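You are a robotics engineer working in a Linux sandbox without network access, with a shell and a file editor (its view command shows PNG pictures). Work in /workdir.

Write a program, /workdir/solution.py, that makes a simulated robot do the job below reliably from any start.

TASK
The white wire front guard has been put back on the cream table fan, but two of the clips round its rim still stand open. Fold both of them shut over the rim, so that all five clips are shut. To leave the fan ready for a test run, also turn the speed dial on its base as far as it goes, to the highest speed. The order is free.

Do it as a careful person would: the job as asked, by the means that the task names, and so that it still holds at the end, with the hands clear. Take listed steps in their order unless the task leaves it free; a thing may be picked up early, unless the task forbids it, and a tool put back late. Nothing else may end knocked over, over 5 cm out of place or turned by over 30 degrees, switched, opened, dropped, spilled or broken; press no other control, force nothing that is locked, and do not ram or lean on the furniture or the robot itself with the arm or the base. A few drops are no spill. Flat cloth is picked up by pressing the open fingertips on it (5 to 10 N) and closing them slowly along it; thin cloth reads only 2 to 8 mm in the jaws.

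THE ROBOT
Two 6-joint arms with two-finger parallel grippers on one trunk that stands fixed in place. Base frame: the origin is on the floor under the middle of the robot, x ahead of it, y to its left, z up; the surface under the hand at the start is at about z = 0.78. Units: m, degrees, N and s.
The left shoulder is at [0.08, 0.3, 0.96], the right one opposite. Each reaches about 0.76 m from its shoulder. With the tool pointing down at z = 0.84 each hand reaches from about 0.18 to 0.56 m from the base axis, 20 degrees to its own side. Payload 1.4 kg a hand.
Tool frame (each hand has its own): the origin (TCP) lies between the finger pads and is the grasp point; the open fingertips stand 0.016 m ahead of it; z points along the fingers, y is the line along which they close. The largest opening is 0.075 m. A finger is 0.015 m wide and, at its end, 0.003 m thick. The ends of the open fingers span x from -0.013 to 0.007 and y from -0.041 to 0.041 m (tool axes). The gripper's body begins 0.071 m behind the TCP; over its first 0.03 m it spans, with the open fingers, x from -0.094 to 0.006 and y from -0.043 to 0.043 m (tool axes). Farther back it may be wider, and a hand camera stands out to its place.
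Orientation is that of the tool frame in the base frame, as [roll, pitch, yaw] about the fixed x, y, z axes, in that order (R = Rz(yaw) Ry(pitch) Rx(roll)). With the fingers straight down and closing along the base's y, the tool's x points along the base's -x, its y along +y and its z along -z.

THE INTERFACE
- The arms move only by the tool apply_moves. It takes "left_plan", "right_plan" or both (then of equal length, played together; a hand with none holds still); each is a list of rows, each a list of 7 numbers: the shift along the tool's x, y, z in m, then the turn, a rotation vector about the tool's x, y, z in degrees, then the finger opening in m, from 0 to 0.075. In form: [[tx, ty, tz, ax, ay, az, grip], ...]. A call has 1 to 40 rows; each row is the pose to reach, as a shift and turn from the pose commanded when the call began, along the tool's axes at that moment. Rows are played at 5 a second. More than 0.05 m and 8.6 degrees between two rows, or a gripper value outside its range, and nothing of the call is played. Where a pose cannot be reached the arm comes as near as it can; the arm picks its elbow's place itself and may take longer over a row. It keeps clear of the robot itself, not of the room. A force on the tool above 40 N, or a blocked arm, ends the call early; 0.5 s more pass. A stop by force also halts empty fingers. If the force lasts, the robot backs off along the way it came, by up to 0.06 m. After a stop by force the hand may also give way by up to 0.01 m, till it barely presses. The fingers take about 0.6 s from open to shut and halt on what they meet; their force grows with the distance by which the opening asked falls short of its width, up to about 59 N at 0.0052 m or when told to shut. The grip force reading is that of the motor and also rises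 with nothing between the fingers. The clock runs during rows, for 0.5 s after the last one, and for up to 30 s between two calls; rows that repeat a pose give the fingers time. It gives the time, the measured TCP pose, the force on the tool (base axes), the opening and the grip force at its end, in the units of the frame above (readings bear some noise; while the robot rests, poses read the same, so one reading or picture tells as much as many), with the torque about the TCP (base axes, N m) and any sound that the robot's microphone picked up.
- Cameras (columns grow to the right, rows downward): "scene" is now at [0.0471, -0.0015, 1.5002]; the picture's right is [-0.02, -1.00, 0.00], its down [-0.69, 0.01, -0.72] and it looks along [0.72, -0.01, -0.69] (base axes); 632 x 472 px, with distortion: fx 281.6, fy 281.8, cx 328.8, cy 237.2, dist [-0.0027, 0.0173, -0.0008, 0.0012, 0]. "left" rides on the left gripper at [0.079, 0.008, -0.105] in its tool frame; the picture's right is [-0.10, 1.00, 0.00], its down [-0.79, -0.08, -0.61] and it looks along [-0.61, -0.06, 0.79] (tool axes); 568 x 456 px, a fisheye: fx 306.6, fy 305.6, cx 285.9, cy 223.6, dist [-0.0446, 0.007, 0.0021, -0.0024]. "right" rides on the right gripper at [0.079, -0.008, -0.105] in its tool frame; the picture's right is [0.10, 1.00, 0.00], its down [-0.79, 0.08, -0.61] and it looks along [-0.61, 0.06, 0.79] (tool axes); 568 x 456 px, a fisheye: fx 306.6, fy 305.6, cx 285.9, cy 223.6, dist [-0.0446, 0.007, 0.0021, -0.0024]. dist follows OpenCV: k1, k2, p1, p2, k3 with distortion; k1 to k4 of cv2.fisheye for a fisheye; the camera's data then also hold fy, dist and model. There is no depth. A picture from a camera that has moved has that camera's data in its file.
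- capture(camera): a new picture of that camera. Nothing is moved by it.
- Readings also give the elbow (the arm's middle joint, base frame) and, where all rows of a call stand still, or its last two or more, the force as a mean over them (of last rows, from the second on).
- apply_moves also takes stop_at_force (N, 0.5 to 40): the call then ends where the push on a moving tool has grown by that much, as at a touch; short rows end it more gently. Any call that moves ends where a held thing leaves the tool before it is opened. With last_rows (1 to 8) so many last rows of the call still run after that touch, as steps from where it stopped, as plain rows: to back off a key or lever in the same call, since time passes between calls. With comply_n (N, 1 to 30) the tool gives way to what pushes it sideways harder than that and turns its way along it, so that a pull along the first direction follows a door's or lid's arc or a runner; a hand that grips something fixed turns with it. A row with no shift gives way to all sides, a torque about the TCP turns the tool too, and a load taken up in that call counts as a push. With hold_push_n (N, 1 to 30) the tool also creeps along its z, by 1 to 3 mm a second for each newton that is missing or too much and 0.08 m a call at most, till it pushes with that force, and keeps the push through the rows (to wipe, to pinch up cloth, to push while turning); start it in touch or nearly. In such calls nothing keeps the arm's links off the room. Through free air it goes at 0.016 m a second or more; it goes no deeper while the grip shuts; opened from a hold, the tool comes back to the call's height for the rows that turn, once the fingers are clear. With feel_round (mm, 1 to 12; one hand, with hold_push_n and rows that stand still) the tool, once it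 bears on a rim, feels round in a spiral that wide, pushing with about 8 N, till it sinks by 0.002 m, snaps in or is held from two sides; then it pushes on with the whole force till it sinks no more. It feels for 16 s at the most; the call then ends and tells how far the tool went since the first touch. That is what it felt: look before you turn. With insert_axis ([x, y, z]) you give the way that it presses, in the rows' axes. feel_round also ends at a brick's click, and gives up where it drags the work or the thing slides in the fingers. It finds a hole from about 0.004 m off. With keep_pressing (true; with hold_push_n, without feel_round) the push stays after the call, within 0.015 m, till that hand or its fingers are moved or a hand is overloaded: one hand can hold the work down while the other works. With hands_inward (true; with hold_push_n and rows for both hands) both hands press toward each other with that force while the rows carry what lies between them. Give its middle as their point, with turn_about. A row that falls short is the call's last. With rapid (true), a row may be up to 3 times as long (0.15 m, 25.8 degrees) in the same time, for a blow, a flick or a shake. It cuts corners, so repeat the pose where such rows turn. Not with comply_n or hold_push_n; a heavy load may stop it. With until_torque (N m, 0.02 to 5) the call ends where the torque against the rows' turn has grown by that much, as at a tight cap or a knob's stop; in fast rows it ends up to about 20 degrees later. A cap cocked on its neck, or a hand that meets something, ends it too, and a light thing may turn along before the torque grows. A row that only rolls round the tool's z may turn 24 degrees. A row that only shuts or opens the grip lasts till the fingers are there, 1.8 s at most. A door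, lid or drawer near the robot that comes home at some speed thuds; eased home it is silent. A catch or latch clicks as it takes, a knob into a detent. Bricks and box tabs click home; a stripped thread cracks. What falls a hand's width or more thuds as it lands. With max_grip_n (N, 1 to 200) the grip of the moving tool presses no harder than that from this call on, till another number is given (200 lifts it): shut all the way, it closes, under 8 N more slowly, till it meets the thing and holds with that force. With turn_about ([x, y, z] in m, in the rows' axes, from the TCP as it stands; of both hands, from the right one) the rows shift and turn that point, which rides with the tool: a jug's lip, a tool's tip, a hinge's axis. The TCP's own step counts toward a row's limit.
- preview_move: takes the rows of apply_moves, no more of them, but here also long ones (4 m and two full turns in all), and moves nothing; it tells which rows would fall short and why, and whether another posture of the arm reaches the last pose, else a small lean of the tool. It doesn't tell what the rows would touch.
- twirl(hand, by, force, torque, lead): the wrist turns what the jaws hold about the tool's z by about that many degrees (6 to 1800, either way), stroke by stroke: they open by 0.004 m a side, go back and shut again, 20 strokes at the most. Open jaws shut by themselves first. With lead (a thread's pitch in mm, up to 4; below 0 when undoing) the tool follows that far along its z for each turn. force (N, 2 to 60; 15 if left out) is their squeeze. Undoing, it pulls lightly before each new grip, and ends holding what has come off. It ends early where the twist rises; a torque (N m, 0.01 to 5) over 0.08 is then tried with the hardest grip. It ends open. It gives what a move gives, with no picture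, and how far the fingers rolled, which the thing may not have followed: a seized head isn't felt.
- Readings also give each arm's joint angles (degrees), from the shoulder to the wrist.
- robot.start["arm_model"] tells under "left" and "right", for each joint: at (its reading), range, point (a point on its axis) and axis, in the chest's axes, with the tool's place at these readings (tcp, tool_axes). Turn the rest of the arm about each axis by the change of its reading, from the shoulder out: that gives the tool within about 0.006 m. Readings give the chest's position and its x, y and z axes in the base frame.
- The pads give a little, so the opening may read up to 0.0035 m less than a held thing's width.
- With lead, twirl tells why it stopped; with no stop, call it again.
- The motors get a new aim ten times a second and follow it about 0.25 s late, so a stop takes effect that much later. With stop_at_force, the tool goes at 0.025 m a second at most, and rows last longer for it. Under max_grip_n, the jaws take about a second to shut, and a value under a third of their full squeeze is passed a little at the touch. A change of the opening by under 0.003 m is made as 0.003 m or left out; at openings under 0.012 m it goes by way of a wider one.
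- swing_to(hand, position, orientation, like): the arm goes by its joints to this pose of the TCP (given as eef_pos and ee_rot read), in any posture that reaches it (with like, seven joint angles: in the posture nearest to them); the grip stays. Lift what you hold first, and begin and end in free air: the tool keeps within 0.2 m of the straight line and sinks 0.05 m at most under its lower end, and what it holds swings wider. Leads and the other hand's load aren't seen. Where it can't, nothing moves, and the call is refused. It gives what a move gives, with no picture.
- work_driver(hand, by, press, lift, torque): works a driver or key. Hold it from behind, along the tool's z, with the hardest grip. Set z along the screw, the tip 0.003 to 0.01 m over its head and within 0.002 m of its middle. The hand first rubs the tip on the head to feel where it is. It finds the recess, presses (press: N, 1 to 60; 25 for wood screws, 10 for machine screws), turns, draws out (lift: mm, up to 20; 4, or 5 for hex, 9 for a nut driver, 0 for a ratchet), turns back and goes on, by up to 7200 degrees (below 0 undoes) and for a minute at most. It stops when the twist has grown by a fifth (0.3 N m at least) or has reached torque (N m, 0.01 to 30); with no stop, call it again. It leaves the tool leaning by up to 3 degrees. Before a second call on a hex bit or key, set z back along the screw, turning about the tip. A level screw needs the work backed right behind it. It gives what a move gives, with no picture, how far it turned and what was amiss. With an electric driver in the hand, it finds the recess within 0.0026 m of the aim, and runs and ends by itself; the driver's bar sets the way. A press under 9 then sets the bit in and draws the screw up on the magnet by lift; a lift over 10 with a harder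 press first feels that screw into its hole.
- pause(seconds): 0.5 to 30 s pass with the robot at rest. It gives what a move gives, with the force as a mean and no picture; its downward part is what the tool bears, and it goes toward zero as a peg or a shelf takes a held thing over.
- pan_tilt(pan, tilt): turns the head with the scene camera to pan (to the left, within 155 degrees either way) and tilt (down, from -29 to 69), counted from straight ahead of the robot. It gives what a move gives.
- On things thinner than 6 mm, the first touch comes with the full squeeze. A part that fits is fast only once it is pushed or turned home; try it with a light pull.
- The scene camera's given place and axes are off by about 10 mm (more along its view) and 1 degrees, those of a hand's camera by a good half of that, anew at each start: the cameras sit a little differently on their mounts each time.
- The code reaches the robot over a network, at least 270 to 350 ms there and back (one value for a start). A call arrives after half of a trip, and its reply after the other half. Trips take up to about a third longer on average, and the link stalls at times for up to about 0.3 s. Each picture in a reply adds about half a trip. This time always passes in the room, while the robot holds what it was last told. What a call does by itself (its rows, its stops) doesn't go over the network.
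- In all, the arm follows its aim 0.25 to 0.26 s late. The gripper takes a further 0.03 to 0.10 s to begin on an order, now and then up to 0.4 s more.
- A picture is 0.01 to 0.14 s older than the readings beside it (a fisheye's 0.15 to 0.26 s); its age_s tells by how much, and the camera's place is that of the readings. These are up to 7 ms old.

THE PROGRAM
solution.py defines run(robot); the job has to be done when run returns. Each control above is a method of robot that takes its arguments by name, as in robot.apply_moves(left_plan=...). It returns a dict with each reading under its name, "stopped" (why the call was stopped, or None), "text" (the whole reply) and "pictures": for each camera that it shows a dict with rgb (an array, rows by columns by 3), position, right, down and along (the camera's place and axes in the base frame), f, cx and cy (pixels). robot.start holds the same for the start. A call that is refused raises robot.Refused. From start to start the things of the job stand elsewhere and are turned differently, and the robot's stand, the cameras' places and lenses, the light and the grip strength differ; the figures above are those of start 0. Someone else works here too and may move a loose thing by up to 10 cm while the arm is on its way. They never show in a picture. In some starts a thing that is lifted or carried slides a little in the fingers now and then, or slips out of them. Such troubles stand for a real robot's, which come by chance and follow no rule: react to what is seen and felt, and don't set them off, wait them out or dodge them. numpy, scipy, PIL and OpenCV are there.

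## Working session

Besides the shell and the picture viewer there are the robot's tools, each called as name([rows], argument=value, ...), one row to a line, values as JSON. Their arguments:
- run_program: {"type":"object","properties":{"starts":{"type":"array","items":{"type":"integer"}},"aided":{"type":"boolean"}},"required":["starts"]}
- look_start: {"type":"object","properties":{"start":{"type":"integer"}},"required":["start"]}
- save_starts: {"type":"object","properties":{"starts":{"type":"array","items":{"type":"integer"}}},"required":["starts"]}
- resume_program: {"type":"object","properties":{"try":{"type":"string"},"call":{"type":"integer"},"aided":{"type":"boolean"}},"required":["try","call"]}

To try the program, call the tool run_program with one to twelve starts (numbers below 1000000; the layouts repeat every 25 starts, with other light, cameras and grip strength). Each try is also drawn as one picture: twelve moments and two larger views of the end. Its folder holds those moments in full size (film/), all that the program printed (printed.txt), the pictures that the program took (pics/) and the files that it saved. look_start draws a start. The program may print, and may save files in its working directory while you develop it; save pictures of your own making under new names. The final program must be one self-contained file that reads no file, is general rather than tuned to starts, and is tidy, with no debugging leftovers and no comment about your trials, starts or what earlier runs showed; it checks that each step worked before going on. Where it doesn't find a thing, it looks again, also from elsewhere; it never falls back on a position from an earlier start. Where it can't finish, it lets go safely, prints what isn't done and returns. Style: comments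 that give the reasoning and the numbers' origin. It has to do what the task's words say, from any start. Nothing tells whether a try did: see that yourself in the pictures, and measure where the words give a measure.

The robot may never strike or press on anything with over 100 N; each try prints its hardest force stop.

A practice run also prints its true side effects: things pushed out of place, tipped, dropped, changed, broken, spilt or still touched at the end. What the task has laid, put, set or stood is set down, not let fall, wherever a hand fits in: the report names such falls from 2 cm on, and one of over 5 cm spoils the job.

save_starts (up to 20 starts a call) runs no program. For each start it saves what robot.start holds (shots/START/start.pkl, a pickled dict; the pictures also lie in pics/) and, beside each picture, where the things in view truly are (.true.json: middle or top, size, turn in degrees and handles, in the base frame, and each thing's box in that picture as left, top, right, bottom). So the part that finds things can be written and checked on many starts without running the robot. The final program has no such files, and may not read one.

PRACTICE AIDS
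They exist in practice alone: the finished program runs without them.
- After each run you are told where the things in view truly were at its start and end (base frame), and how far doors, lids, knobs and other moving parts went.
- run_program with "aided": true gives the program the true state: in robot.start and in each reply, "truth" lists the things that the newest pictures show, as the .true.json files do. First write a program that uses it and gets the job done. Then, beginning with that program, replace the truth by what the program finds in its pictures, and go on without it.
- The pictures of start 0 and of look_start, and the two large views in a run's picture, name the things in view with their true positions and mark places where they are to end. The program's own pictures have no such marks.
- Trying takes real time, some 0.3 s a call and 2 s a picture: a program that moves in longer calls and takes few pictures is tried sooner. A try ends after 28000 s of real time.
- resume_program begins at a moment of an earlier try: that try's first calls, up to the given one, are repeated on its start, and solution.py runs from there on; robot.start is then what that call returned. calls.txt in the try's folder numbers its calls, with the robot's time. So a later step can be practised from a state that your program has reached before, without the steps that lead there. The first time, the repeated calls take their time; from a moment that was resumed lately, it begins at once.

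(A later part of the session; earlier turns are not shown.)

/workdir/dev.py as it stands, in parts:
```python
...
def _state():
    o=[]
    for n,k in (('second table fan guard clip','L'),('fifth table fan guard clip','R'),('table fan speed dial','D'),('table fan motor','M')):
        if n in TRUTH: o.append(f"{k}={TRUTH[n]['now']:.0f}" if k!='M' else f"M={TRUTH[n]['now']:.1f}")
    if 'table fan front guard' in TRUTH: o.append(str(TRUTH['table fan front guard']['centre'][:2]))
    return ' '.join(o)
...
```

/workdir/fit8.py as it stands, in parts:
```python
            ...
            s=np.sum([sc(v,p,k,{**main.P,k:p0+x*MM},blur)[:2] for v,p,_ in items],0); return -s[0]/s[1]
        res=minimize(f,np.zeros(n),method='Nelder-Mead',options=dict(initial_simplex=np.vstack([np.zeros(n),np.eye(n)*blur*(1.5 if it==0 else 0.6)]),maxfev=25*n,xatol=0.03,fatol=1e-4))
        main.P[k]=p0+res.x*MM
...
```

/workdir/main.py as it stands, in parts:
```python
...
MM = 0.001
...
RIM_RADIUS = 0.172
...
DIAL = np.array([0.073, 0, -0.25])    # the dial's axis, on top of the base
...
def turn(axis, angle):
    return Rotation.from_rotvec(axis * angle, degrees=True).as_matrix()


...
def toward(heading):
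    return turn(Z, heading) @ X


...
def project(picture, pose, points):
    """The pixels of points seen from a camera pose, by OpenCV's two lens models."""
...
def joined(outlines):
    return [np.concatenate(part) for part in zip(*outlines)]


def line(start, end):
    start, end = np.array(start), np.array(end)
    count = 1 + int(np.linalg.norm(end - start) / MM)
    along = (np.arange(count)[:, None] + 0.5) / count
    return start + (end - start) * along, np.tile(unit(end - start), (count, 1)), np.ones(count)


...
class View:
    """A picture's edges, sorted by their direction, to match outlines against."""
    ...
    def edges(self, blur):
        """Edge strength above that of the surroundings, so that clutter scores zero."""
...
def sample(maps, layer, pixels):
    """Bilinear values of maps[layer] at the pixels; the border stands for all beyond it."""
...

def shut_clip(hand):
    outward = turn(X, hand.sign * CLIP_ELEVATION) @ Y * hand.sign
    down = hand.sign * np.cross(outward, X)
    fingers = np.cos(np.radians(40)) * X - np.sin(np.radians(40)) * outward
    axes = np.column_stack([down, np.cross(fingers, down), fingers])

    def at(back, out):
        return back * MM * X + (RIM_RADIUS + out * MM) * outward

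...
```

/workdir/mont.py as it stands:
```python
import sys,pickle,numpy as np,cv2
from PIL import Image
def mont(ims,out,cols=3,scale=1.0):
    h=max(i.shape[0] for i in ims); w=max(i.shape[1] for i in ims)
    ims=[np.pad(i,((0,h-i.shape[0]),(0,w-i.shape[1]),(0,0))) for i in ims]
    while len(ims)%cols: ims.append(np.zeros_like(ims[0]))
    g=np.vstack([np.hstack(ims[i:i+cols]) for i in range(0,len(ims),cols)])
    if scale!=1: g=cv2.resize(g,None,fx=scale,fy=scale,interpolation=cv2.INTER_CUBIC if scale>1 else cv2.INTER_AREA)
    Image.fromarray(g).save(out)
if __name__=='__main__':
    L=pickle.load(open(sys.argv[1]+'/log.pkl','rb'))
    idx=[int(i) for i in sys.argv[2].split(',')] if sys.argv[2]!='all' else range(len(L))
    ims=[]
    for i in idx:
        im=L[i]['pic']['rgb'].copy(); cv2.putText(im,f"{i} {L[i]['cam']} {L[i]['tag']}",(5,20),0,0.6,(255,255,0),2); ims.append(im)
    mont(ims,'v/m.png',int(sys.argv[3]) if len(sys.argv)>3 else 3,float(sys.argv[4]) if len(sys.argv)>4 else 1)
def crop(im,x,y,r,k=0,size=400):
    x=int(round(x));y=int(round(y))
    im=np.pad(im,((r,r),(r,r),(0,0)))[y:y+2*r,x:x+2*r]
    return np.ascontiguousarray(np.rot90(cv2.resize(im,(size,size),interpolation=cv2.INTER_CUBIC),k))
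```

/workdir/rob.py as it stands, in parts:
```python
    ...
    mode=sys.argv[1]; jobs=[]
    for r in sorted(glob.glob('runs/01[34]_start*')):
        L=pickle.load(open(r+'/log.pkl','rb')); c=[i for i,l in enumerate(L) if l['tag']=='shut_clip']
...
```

View /workdir/v/m.png

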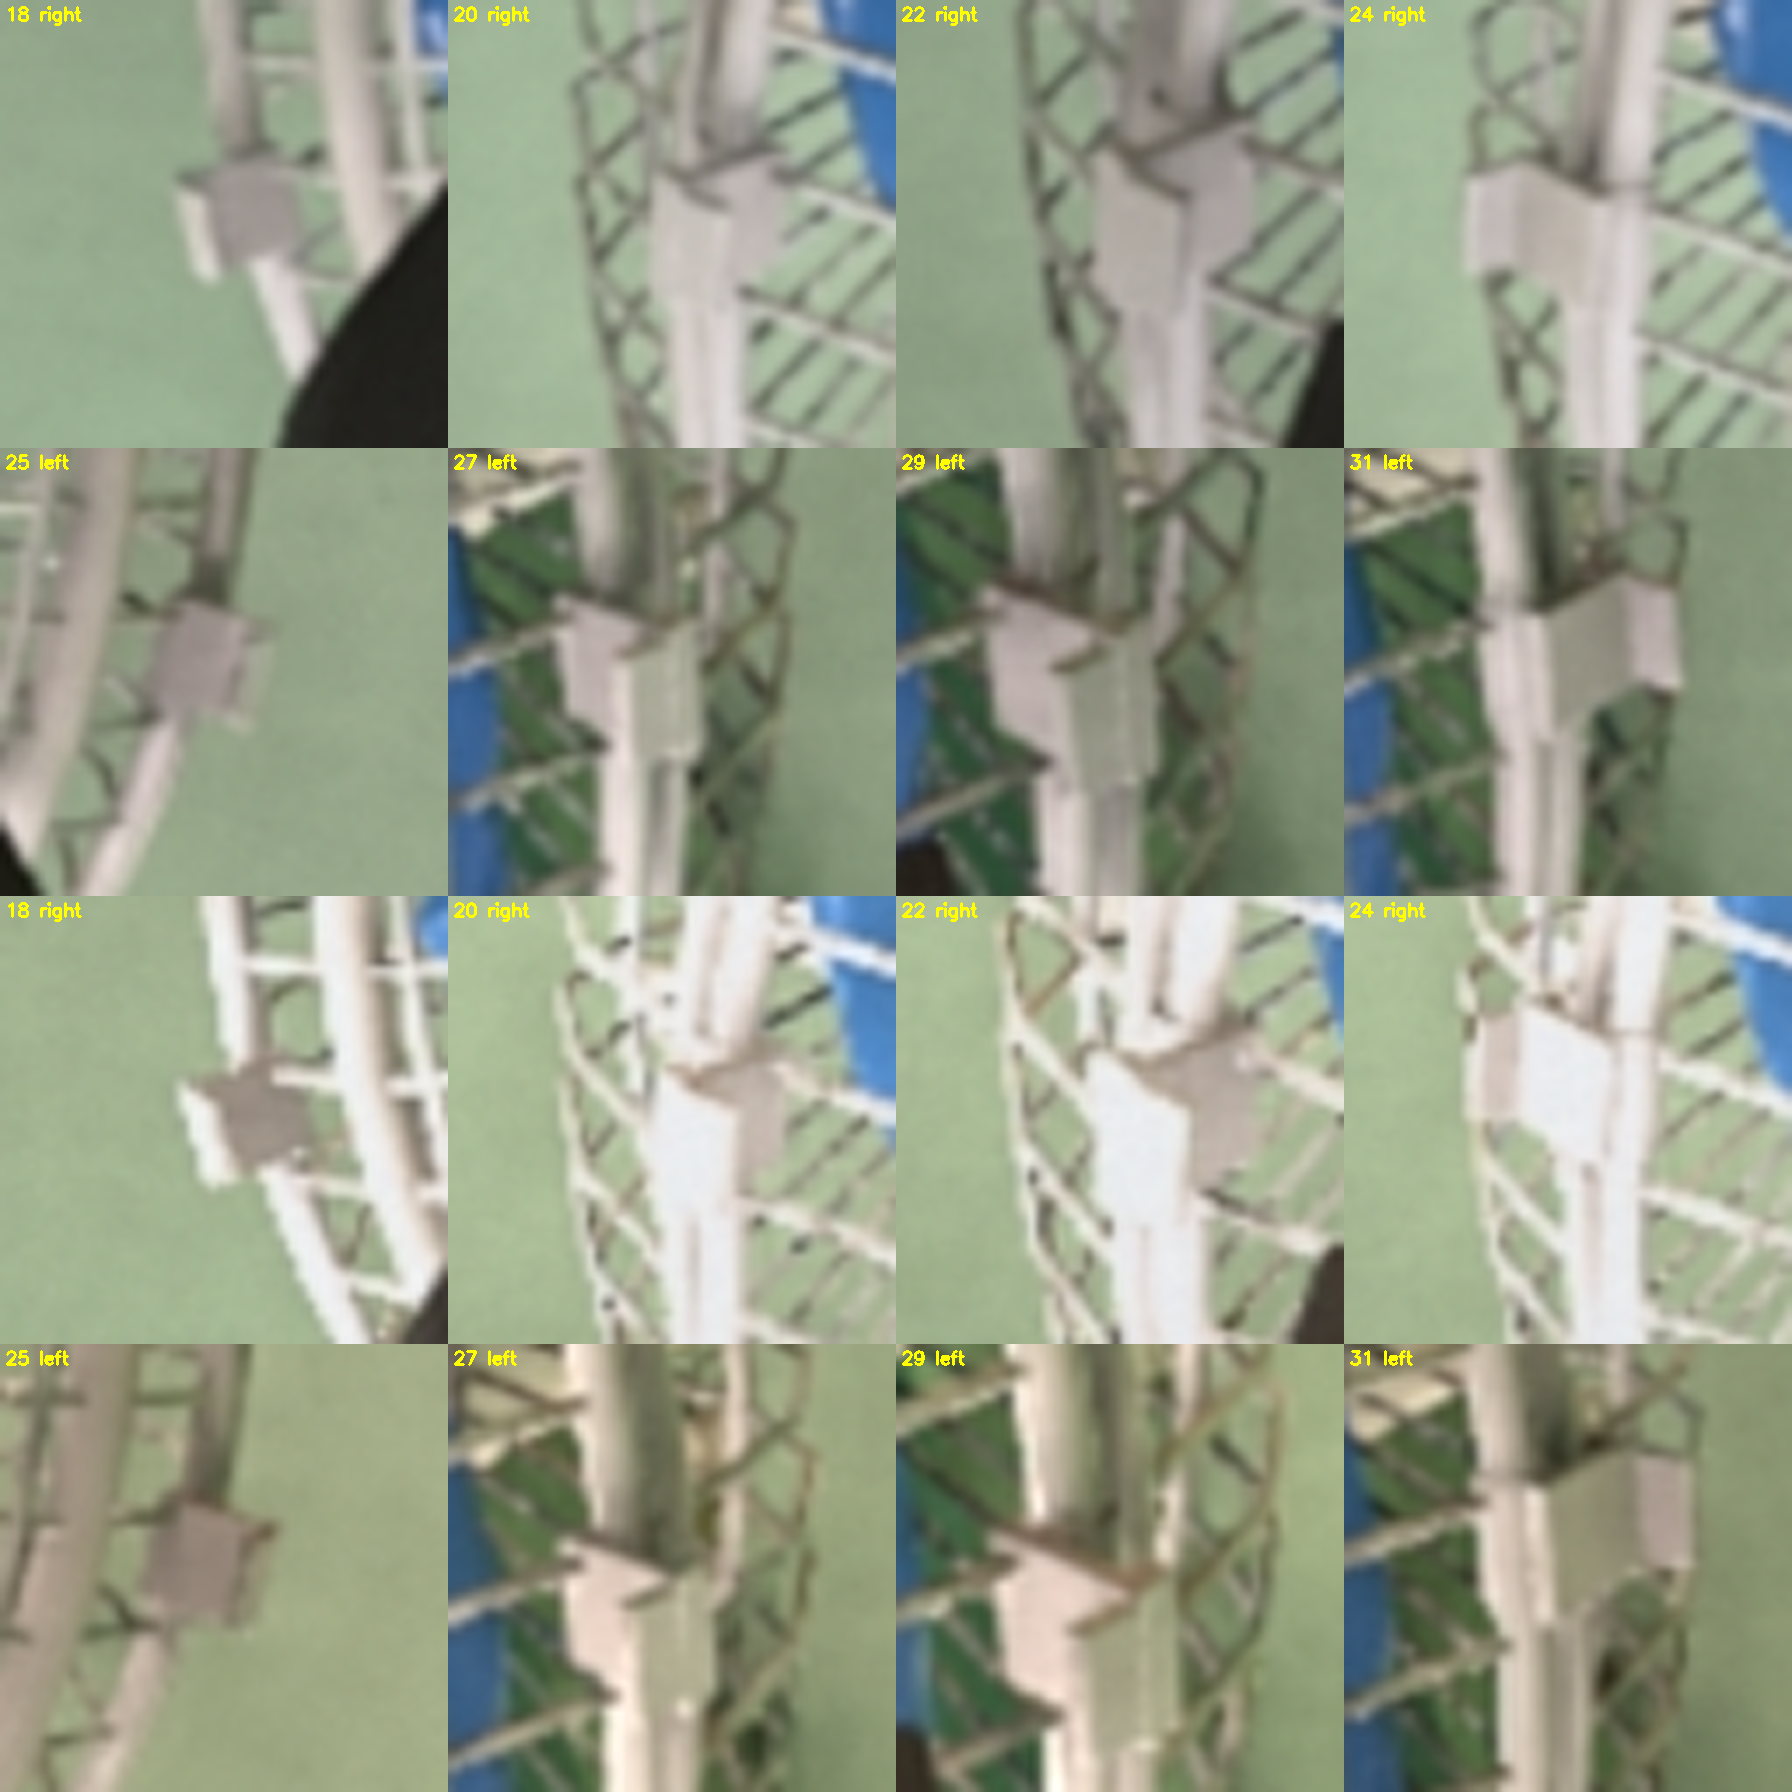

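```bash
cd /workdir && cat > fitc.py <<'EOF'
import sys,pickle,glob
from main import *
from mont import *
from scipy.optimize import minimize
np.set_printoptions(precision=1,suppress=True,linewidth=200)
REF=pickle.load(open('ref.pkl','rb'))
def outline(sign,prof,w):
    out=turn(X,sign*18)@Y*sign; side=np.cross(out,X)*w*MM
    V=[x*MM*X+(RIM_RADIUS+o*MM)*out for x,o in np.reshape(prof,(-1,2))]
    return [line(a+s,b+s) for a,b in zip(V,V[1:]) for s in (side,-side)]+[line(a-side,a+side) for a in V]
SH=np.mgrid[-1:1.1:1,-1:1.1:1].reshape(2,-1).T
def match(v,pose,o,rolls,each=False):
    P,T,W=joined(o)
    px=project(v.picture,pose,P); st=project(v.picture,pose,P+1e-4*T)-px
    lay=np.round(np.arctan2(st[:,1],st[:,0])/np.pi*16).astype(int)%16; W=np.linalg.norm(st,axis=1)
    px=project(v.picture,pose,np.array([P@turn(X,r).T for r in rolls]))[:,None]+SH[None,:,None]
    e=sample(v.edges(0.7),lay,px); s=e@W/W.sum(); i,j=np.unravel_index(s.argmax(),s.shape)
    if each: return [x.mean() for x in np.split(e[i,j],np.cumsum([len(a[0]) for a in o])[:-1])]
    return s[i,j],rolls[i]
items=[]
for r in sorted(glob.glob('runs/01[34]_start*')):
    L=pickle.load(open(r+'/log.pkl','rb'))
    for i,l in enumerate(L):
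        if l['tag']!='shut_clip' or REF[r,i][0][0][0]<-0.22: continue
        sign=1 if l['cam']=='left' else -1
        shut=l['truth'][('second' if sign>0 else 'fifth')+' table fan guard clip']['now']<2
        v=View(l['pic'],True); v.edges(0.7); del v._edges
        items.append((v,REF[r,i][0],sign,shut,r,i))
PROF={False:np.array([-3.2,-4.6,-7,11,-14.4,12.7]),True:np.array([-4,4,12,5,15,12.])}
WID={False:6.5,True:6.5}
R=np.arange(-3,3.1,0.2)
for it in range(2):
  for st in PROF:
    S=[x for x in items if x[3]==st]
    rolls=[match(v,p,outline(s,PROF[st],WID[st]),R)[1] for v,p,s,*_ in S]
    f=lambda x:-np.mean([match(v,p,outline(s,PROF[st]+x[:6],WID[st]+x[6]),r+np.array([-0.2,0,0.2]))[0] for (v,p,s,*_),r in list(zip(S,rolls))[::2 if not st else 1]])+0.0003*(x**2).sum()
    res=minimize(f,np.zeros(7),method='Nelder-Mead',options=dict(initial_simplex=np.vstack([np.zeros(7),np.eye(7)]),maxfev=150))
    PROF[st]=PROF[st]+res.x[:6]; WID[st]+=res.x[6]
    print(st,PROF[st],round(WID[st],1),round(res.fun,3),np.mean([match(v,p,outline(s,PROF[st],WID[st]),R,True) for v,p,s,*_ in S],0).round(2).tolist())
for st in PROF:
    print(st,[(round(a[0]-b[0],2).item(),round((a if st else b)[1],1).item()) for v,p,s,sh,r,i in items if sh==st for a,b in [(match(v,p,outline(s,PROF[True],WID[True]),R),match(v,p,outline(s,PROF[False],WID[False]),R))]])
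EOF
time python fitc.py
```

```text
False [ -4.3  -3.6  -5.1  12.8 -13.   11.3] 5.8 -0.171 [0.16, 0.11, 0.14, 0.25, 0.22, 0.22, 0.12]
True [-1.1  4.5 11.2  5.2 14.3  9.4] 6.0 -0.21 [0.31, 0.22, 0.25, 0.26, 0.15, 0.12, 0.27]
False [ -4.8  -3.1  -4.7  12.6 -12.6  11. ] 5.9 -0.179 [0.16, 0.12, 0.14, 0.25, 0.23, 0.22, 0.12]
True [ 0.1  3.6 11.1  5.1 13.4  9.7] 5.7 -0.221 [0.28, 0.21, 0.3, 0.31, 0.14, 0.13, 0.27]
False [(-0.09, -0.2), (-0.05, 0.2), (-0.1, 0.4), (-0.05, 0.0), (-0.15, 0.2), (-0.16, 0.2), (-0.09, 0.8), (-0.06, 1.4), (-0.05, -1.2), (-0.05, -0.8), (-0.07, -0.4), (-0.1, -0.4), (-0.14, 0.4), (-0.14, 0.8), (-0.15, 0.2), (-0.18, 0.2), (-0.05, -0.2), (-0.1, 0.0), (-0.1, 0.6), (-0.04, 0.4), (-0.16, -1.0), (-0.15, -1.4), (-0.15, -1.0), (-0.09, -1.0), (-0.07, 0.4), (-0.02, 0.2), (-0.08, 0.8), (-0.1, 1.2), (-0.14, -0.4), (-0.13, -0.6), (-0.16, -0.8), (-0.09, -0.2), (-0.03, -1.0), (-0.04, -1.8), (-0.03, -1.4), (-0.03, -0.4), (-0.08, 0.2), (-0.11, 0.6), (-0.15, -0.2), (-0.12, -0.4), (-0.1, 1.2), (-0.02, 0.8), (-0.13, 1.4), (-0.06, 0.8), (-0.15, 0.2), (-0.17, 0.8), (-0.12, 1.4), (-0.05, 1.2)]
True [(0.16, 0.6), (0.18, 0.8), (0.23, 0.0), (0.27, 1.2), (0.14, 0.2), (0.12, 0.6), (0.2, 0.8), (0.25, 0.2), (0.15, 0.2), (0.15, 0.8), (0.22, 0.6), (0.22, 0.4), (0.15, 0.0), (0.17, -0.8), (0.19, 0.6), (0.27, -0.2), (0.18, -1.0), (0.17, -1.0), (0.21, -1.4), (0.26, -0.2), (0.18, 0.8), (0.19, 0.8), (0.23, -0.4), (0.22, -0.6)]
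real	0m43.699s
user	0m42.234s
sys	0m1.528s
```

```bash
cd /workdir && cat > dlv.py <<'EOF'
import sys,pickle,glob
from main import *
from mont import *
REF=pickle.load(open('ref.pkl','rb'))
ims=[]
for r in sorted(glob.glob('runs/014_start*')):
    L=pickle.load(open(r+'/log.pkl','rb'))
    for i,l in enumerate(L):
        if l.get('ask')!='dial': continue
        pose=REF[r,i][0]
        u,v=project(l['pic'],pose,DIAL+Z*0.008)
        im=crop(l['pic']['rgb'],u,v,36,k=1 if l['cam']=='left' else -1,size=360); cv2.putText(im,f"{r[-1]}:{i} {l['cam']} {l['truth']['table fan speed dial']['now']}",(5,20),0,0.6,(255,0,0),2); ims.append(im)
    while len(ims)%5: ims.append(ims[0]*0)
mont(ims,'v/m.png',5)
EOF
python dlv.py
```

```text
(no output)
```

View /workdir/v/m.png

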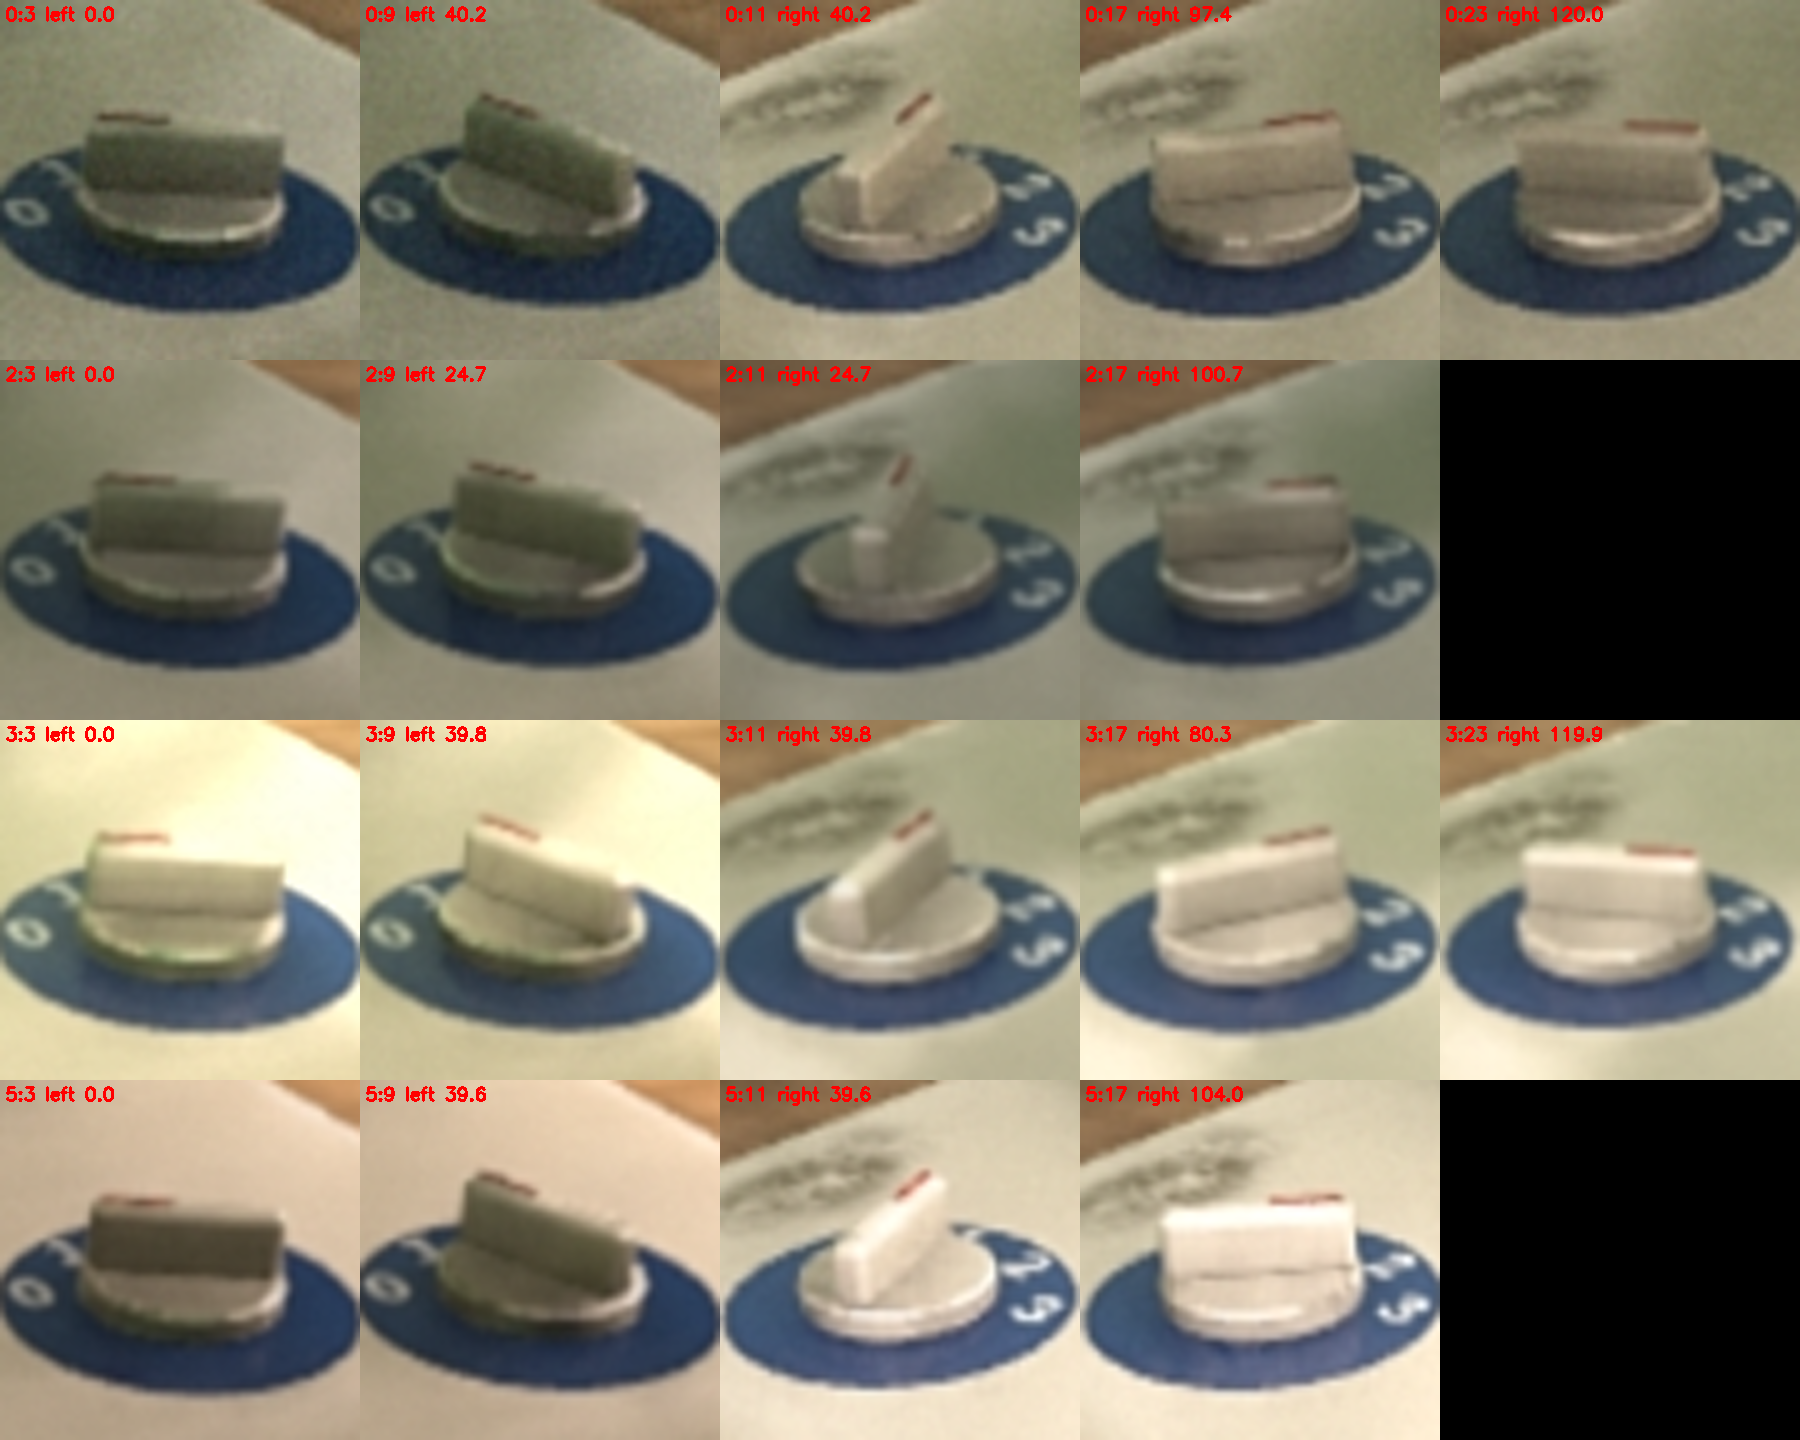

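```bash
cd /workdir && cat > fitd.py <<'EOF'
import sys,pickle,glob
from main import *
from mont import *
np.set_printoptions(precision=1,suppress=True,linewidth=220)
REF=pickle.load(open('ref.pkl','rb'))
items=[]
for r in sorted(glob.glob('runs/01[34]_start*')):
    L=pickle.load(open(r+'/log.pkl','rb'))
    for i,l in enumerate(L):
        if l['tag']!='turn_dial': continue
        lab=cv2.cvtColor(l['pic']['rgb'].astype(np.float32)/255,cv2.COLOR_RGB2Lab)
        a=lab[...,1]; red=(cv2.GaussianBlur(a,(0,0),0.7)-cv2.GaussianBlur(a,(0,0),3))[None]
        items.append((l['pic'],REF[r,i][0],red,l['truth']['table fan speed dial']['now'],l['cam']))
A=np.arange(-15,136,1.0)
def est(it,z,r0=5,r1=16):
    pic,pose,red,*_=it
    P=DIAL+Z*z*MM+np.array([toward(60-a) for a in A])[:,None]*np.linspace(r0,r1,12)[:,None]*MM
    s=sample(red,0,project(pic,pose,P)).mean(1)
    return A[s.argmax()],s.max(),s[abs(A-A[s.argmax()])>30].max()
T=np.array([x[3] for x in items]); print(T)
for z in (17.5,18,18.5,19,19.5,20):
    E=np.array([est(x,z) for x in items]); print(z,np.std(E[:,0]-T).round(1),(E[:,0]-T).round().astype(int),E[:,1].min().round(1),E[:,1].mean().round(1),(E[:,2]/E[:,1]).max().round(2))
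EOF
time python fitd.py
```

```text
[  0.    0.   39.8  39.8  39.8  40.2  39.7  80.1 119.8   0.    0.   39.9  39.9  39.9  91.3 119.9   0.    0.   40.2  40.2  40.2  97.4 120.    0.    0.   24.7  24.7  24.7 100.7   0.    0.   39.8  39.8  39.8  80.3 119.9
   0.    0.   39.6  39.6  39.6 104. ]
17.5 17.4 [ 21  21  17 -12 -10 -10  -9 -19 -19  19  18  19  -9 -11 -19 -17  20  21  21 -11  -9 -17 -23  20  23  17  -6  -6 -18  21  24  17 -11 -13 -19 -19  26  16  19 -11 -12 -28] 1.8 3.8 0.46
18 12.4 [ 16  14  12 -10  -8  -8  -7 -13 -13  11  12  14  -7  -8 -12 -12  15  14  17  -8  -6 -13 -17  14  16  13  -5  -5 -11  14  16  13  -9 -10 -13 -13  19  10  13  -9  -9 -21] 1.9 4.0 0.4
18.5 7.5 [ 10   7   7  -8  -6  -5  -5  -8  -6   3   7   9  -5  -6  -6  -6  10   8  10  -5  -4  -6 -12   7   9   7  -4  -4  -3   7   9   8  -6  -7  -7  -8  13   3   9  -6  -7 -14] 2.0 4.2 0.33
19 3.9 [ 4 -1  4 -5 -3 -3 -3 -3  0 -4  2  4 -3 -3  1  2  6  0  5 -2 -2 -1 -7  1  3  1 -2 -2  8  2  1  3 -4 -5 -3 -2  7 -8  4 -4 -4 -8] 2.0 4.3 0.34
19.5 4.9 [ -2  -7  -2  -3  -1   0  -1   3   5 -10  -9  -1  -1   0   7   8   1  -7   0   1   0   5  -1  -5  -4  -5  -1  -1  16  -3  -6  -2  -1  -2   3   3   0 -13   0  -2  -1  -2] 2.1 4.3 0.43
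20 8.5 [ -6 -13  -7   0   1   2   1   8  10 -15  -7  -9   1   2  13  13  -4 -12  -3   3   3  10   5 -10 -10 -12   1   1  22  -9 -14  -7   2   1   9   8 -11 -15  -6   1   1   3] 2.1 4.1 0.5
real	0m0.966s
user	0m1.083s
sys	0m0.121s
```

```bash
cd /workdir && cat > fitd2.py <<'EOF'
import sys,pickle,glob
from main import *
from mont import *
np.set_printoptions(precision=1,suppress=True,linewidth=220)
REF=pickle.load(open('ref.pkl','rb'))
items=[]
for r in sorted(glob.glob('runs/01[34]_start*')):
    L=pickle.load(open(r+'/log.pkl','rb'))
    for i,l in enumerate(L):
        if l['tag']!='turn_dial': continue
        lab=cv2.cvtColor(l['pic']['rgb'].astype(np.float32)/255,cv2.COLOR_RGB2Lab)
        a=lab[...,1]; red=(cv2.GaussianBlur(a,(0,0),0.7)-cv2.GaussianBlur(a,(0,0),3))[None]
        items.append((l['pic'],REF[r,i][0],red,l['truth']['table fan speed dial']['now'],l['cam'],lab))
A=np.arange(-15,136,1.0)
def parts(it,z0,z1,U):
    pic,pose,red,_,_,lab=it
    d=np.array([toward(60-a) for a in A])
    P=DIAL+(d[:,None,None]*np.linspace(5,16,12)[:,None]+Z*np.linspace(18.2,20.2,5)[:,None,None])*MM
    s=sample(red,0,project(pic,pose,P)).mean(2).max(1)
    n=np.cross(d,Z); n*=np.sign(n@(pose[0]-DIAL))[:,None]
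    P=DIAL+(n[:,None,None]*4+d[:,None,None]*np.linspace(-U,U,31)[:,None]+Z*np.arange(z0,z1,0.5)[:,None,None])*MM
    g=sample(np.ascontiguousarray(lab[None,...,0]),0,project(pic,pose,P)).mean(2)
    h=np.abs(g[:,4:]-2*g[:,2:-2]+g[:,:-4]).sum(1)
    h2=((g[:,4:]-2*g[:,2:-2]+g[:,:-4])**2).sum(1)**.5
    return s/s.max(),h/h.max(),h2/h2.max()
T=np.array([x[3] for x in items]); print(T.round().astype(int))
for z0,z1,U in ((3,22,15),(3,11,15),(3,22,17)):
    S=np.array([parts(x,z0,z1,U) for x in items])
    for w in ((1,0,0),(1,1,0),(1,0,1),(2,0,1)):
        E=A[np.einsum('k,nka->na',np.array(w),S).argmax(1)]; print(z0,z1,U,w,np.std(E-T).round(1),(E-T).round().astype(int))
EOF
time python fitd2.py
```

```text
[  0   0  40  40  40  40  40  80 120   0   0  40  40  40  91 120   0   0  40  40  40  97 120   0   0  25  25  25 101   0   0  40  40  40  80 120   0   0  40  40  40 104]
3 22 15 (1, 0, 0) 6.6 [ -4 -10   1  -4  -2  -5  -2   6   2  -7  10  13  -4  -7  -4  -3   0  -9   9  -1  -1  -5  -5  -7  -6   4  -3  -2  18 -14  -9   5   0  -3   0  -6  11   7   6  -3  -3  -5]
3 22 15 (1, 1, 0) 2.2 [ 2 -1 -2 -3 -2 -2 -2  0 -3  1 -3 -1 -2 -1 -2 -2  0 -1  8 -1 -3  0  1 -1 -1 -1 -3 -2 -1 -1 -1  3 -2  0  0  0  3 -1 -2 -3 -3  5]
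3 22 15 (1, 0, 1) 2.3 [ 2 -2  0 -3 -2 -3 -2 -1 -3  2 -4 -1 -1  0  1 -4  0 -2  8 -1 -3 -3  1 -1 -1  0 -3 -1 -2 -4  0  3  0 -1  1 -4  2 -1 -1 -3 -3  2]
3 22 15 (2, 0, 1) 2.6 [ 2 -2  1 -4 -2 -4 -2 -1 -3  1 -4  0 -2 -1 -2 -4  0 -2  9 -1 -3 -4  1 -1 -6  0 -3 -1 -1 -4  0  4  0 -1  0 -5  3 -1  0 -3 -3  1]
3 11 15 (1, 0, 0) 6.6 [ -4 -10   1  -4  -2  -5  -2   6   2  -7  10  13  -4  -7  -4  -3   0  -9   9  -1  -1  -5  -5  -7  -6   4  -3  -2  18 -14  -9   5   0  -3   0  -6  11   7   6  -3  -3  -5]
3 11 15 (1, 1, 0) 2.6 [ 2  0  0 -3 -2 -3  6  1  1  0  0 -1 -1  0  1  3  0 -2  3 -1 -1  1  2 -2  1 -1  6  9  2 -5 -1  3 -2  0  0  0 -2  0  0 -3  0  1]
3 11 15 (1, 0, 1) 2.4 [ 2 -1 -2 -3  1 -2  6  1  1  0  1 -1 -1  0  2  3  0 -1  2  0 -1  1  2 -2  0 -1  5  9  2 -4 -1  3 -1  0  0  1 -2  0  0 -3  0  0]
3 11 15 (2, 0, 1) 2.0 [ 2 -2 -1 -3  1 -2 -5  1  1  0  1  0 -1  0  2  3  0 -2  3 -1 -1  1  2 -2  0 -1  4 -3  2 -5 -1  3 -1  0  0  0 -3  0  0 -3  0  0]
3 22 17 (1, 0, 0) 6.6 [ -4 -10   1  -4  -2  -5  -2   6   2  -7  10  13  -4  -7  -4  -3   0  -9   9  -1  -1  -5  -5  -7  -6   4  -3  -2  18 -14  -9   5   0  -3   0  -6  11   7   6  -3  -3  -5]
3 22 17 (1, 1, 0) 2.2 [ 2 -2 -1 -3 -2 -2 -2  0 -3  1 -3  0 -2 -1  0 -1  0 -2  8 -1 -3  0  1 -1 -5  0 -3 -2  0 -4 -1  3 -2  0  0  0  3 -1 -1 -1 -3  2]
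3 22 17 (1, 0, 1) 2.3 [ 2 -2 -4 -3 -2 -2 -2  0 -3  1 -4 -1 -1  0  1 -3  0 -2  9 -1 -3  0  1 -1 -6  0 -3 -1 -1 -4  0  1  0  0  1 -4  2 -2 -1 -2 -3  1]
3 22 17 (2, 0, 1) 2.6 [ 2 -2 -4 -4 -2 -4 -2 -1 -3  1 -4  0 -2 -1  2 -3  0 -2  9 -1 -1  0  1 -1 -6  0 -3 -1 -1 -4 -1  4  0  0  0 -5  3 -2  0 -2 -3  1]
real	0m2.337s
user	0m2.129s
sys	0m0.448s
```

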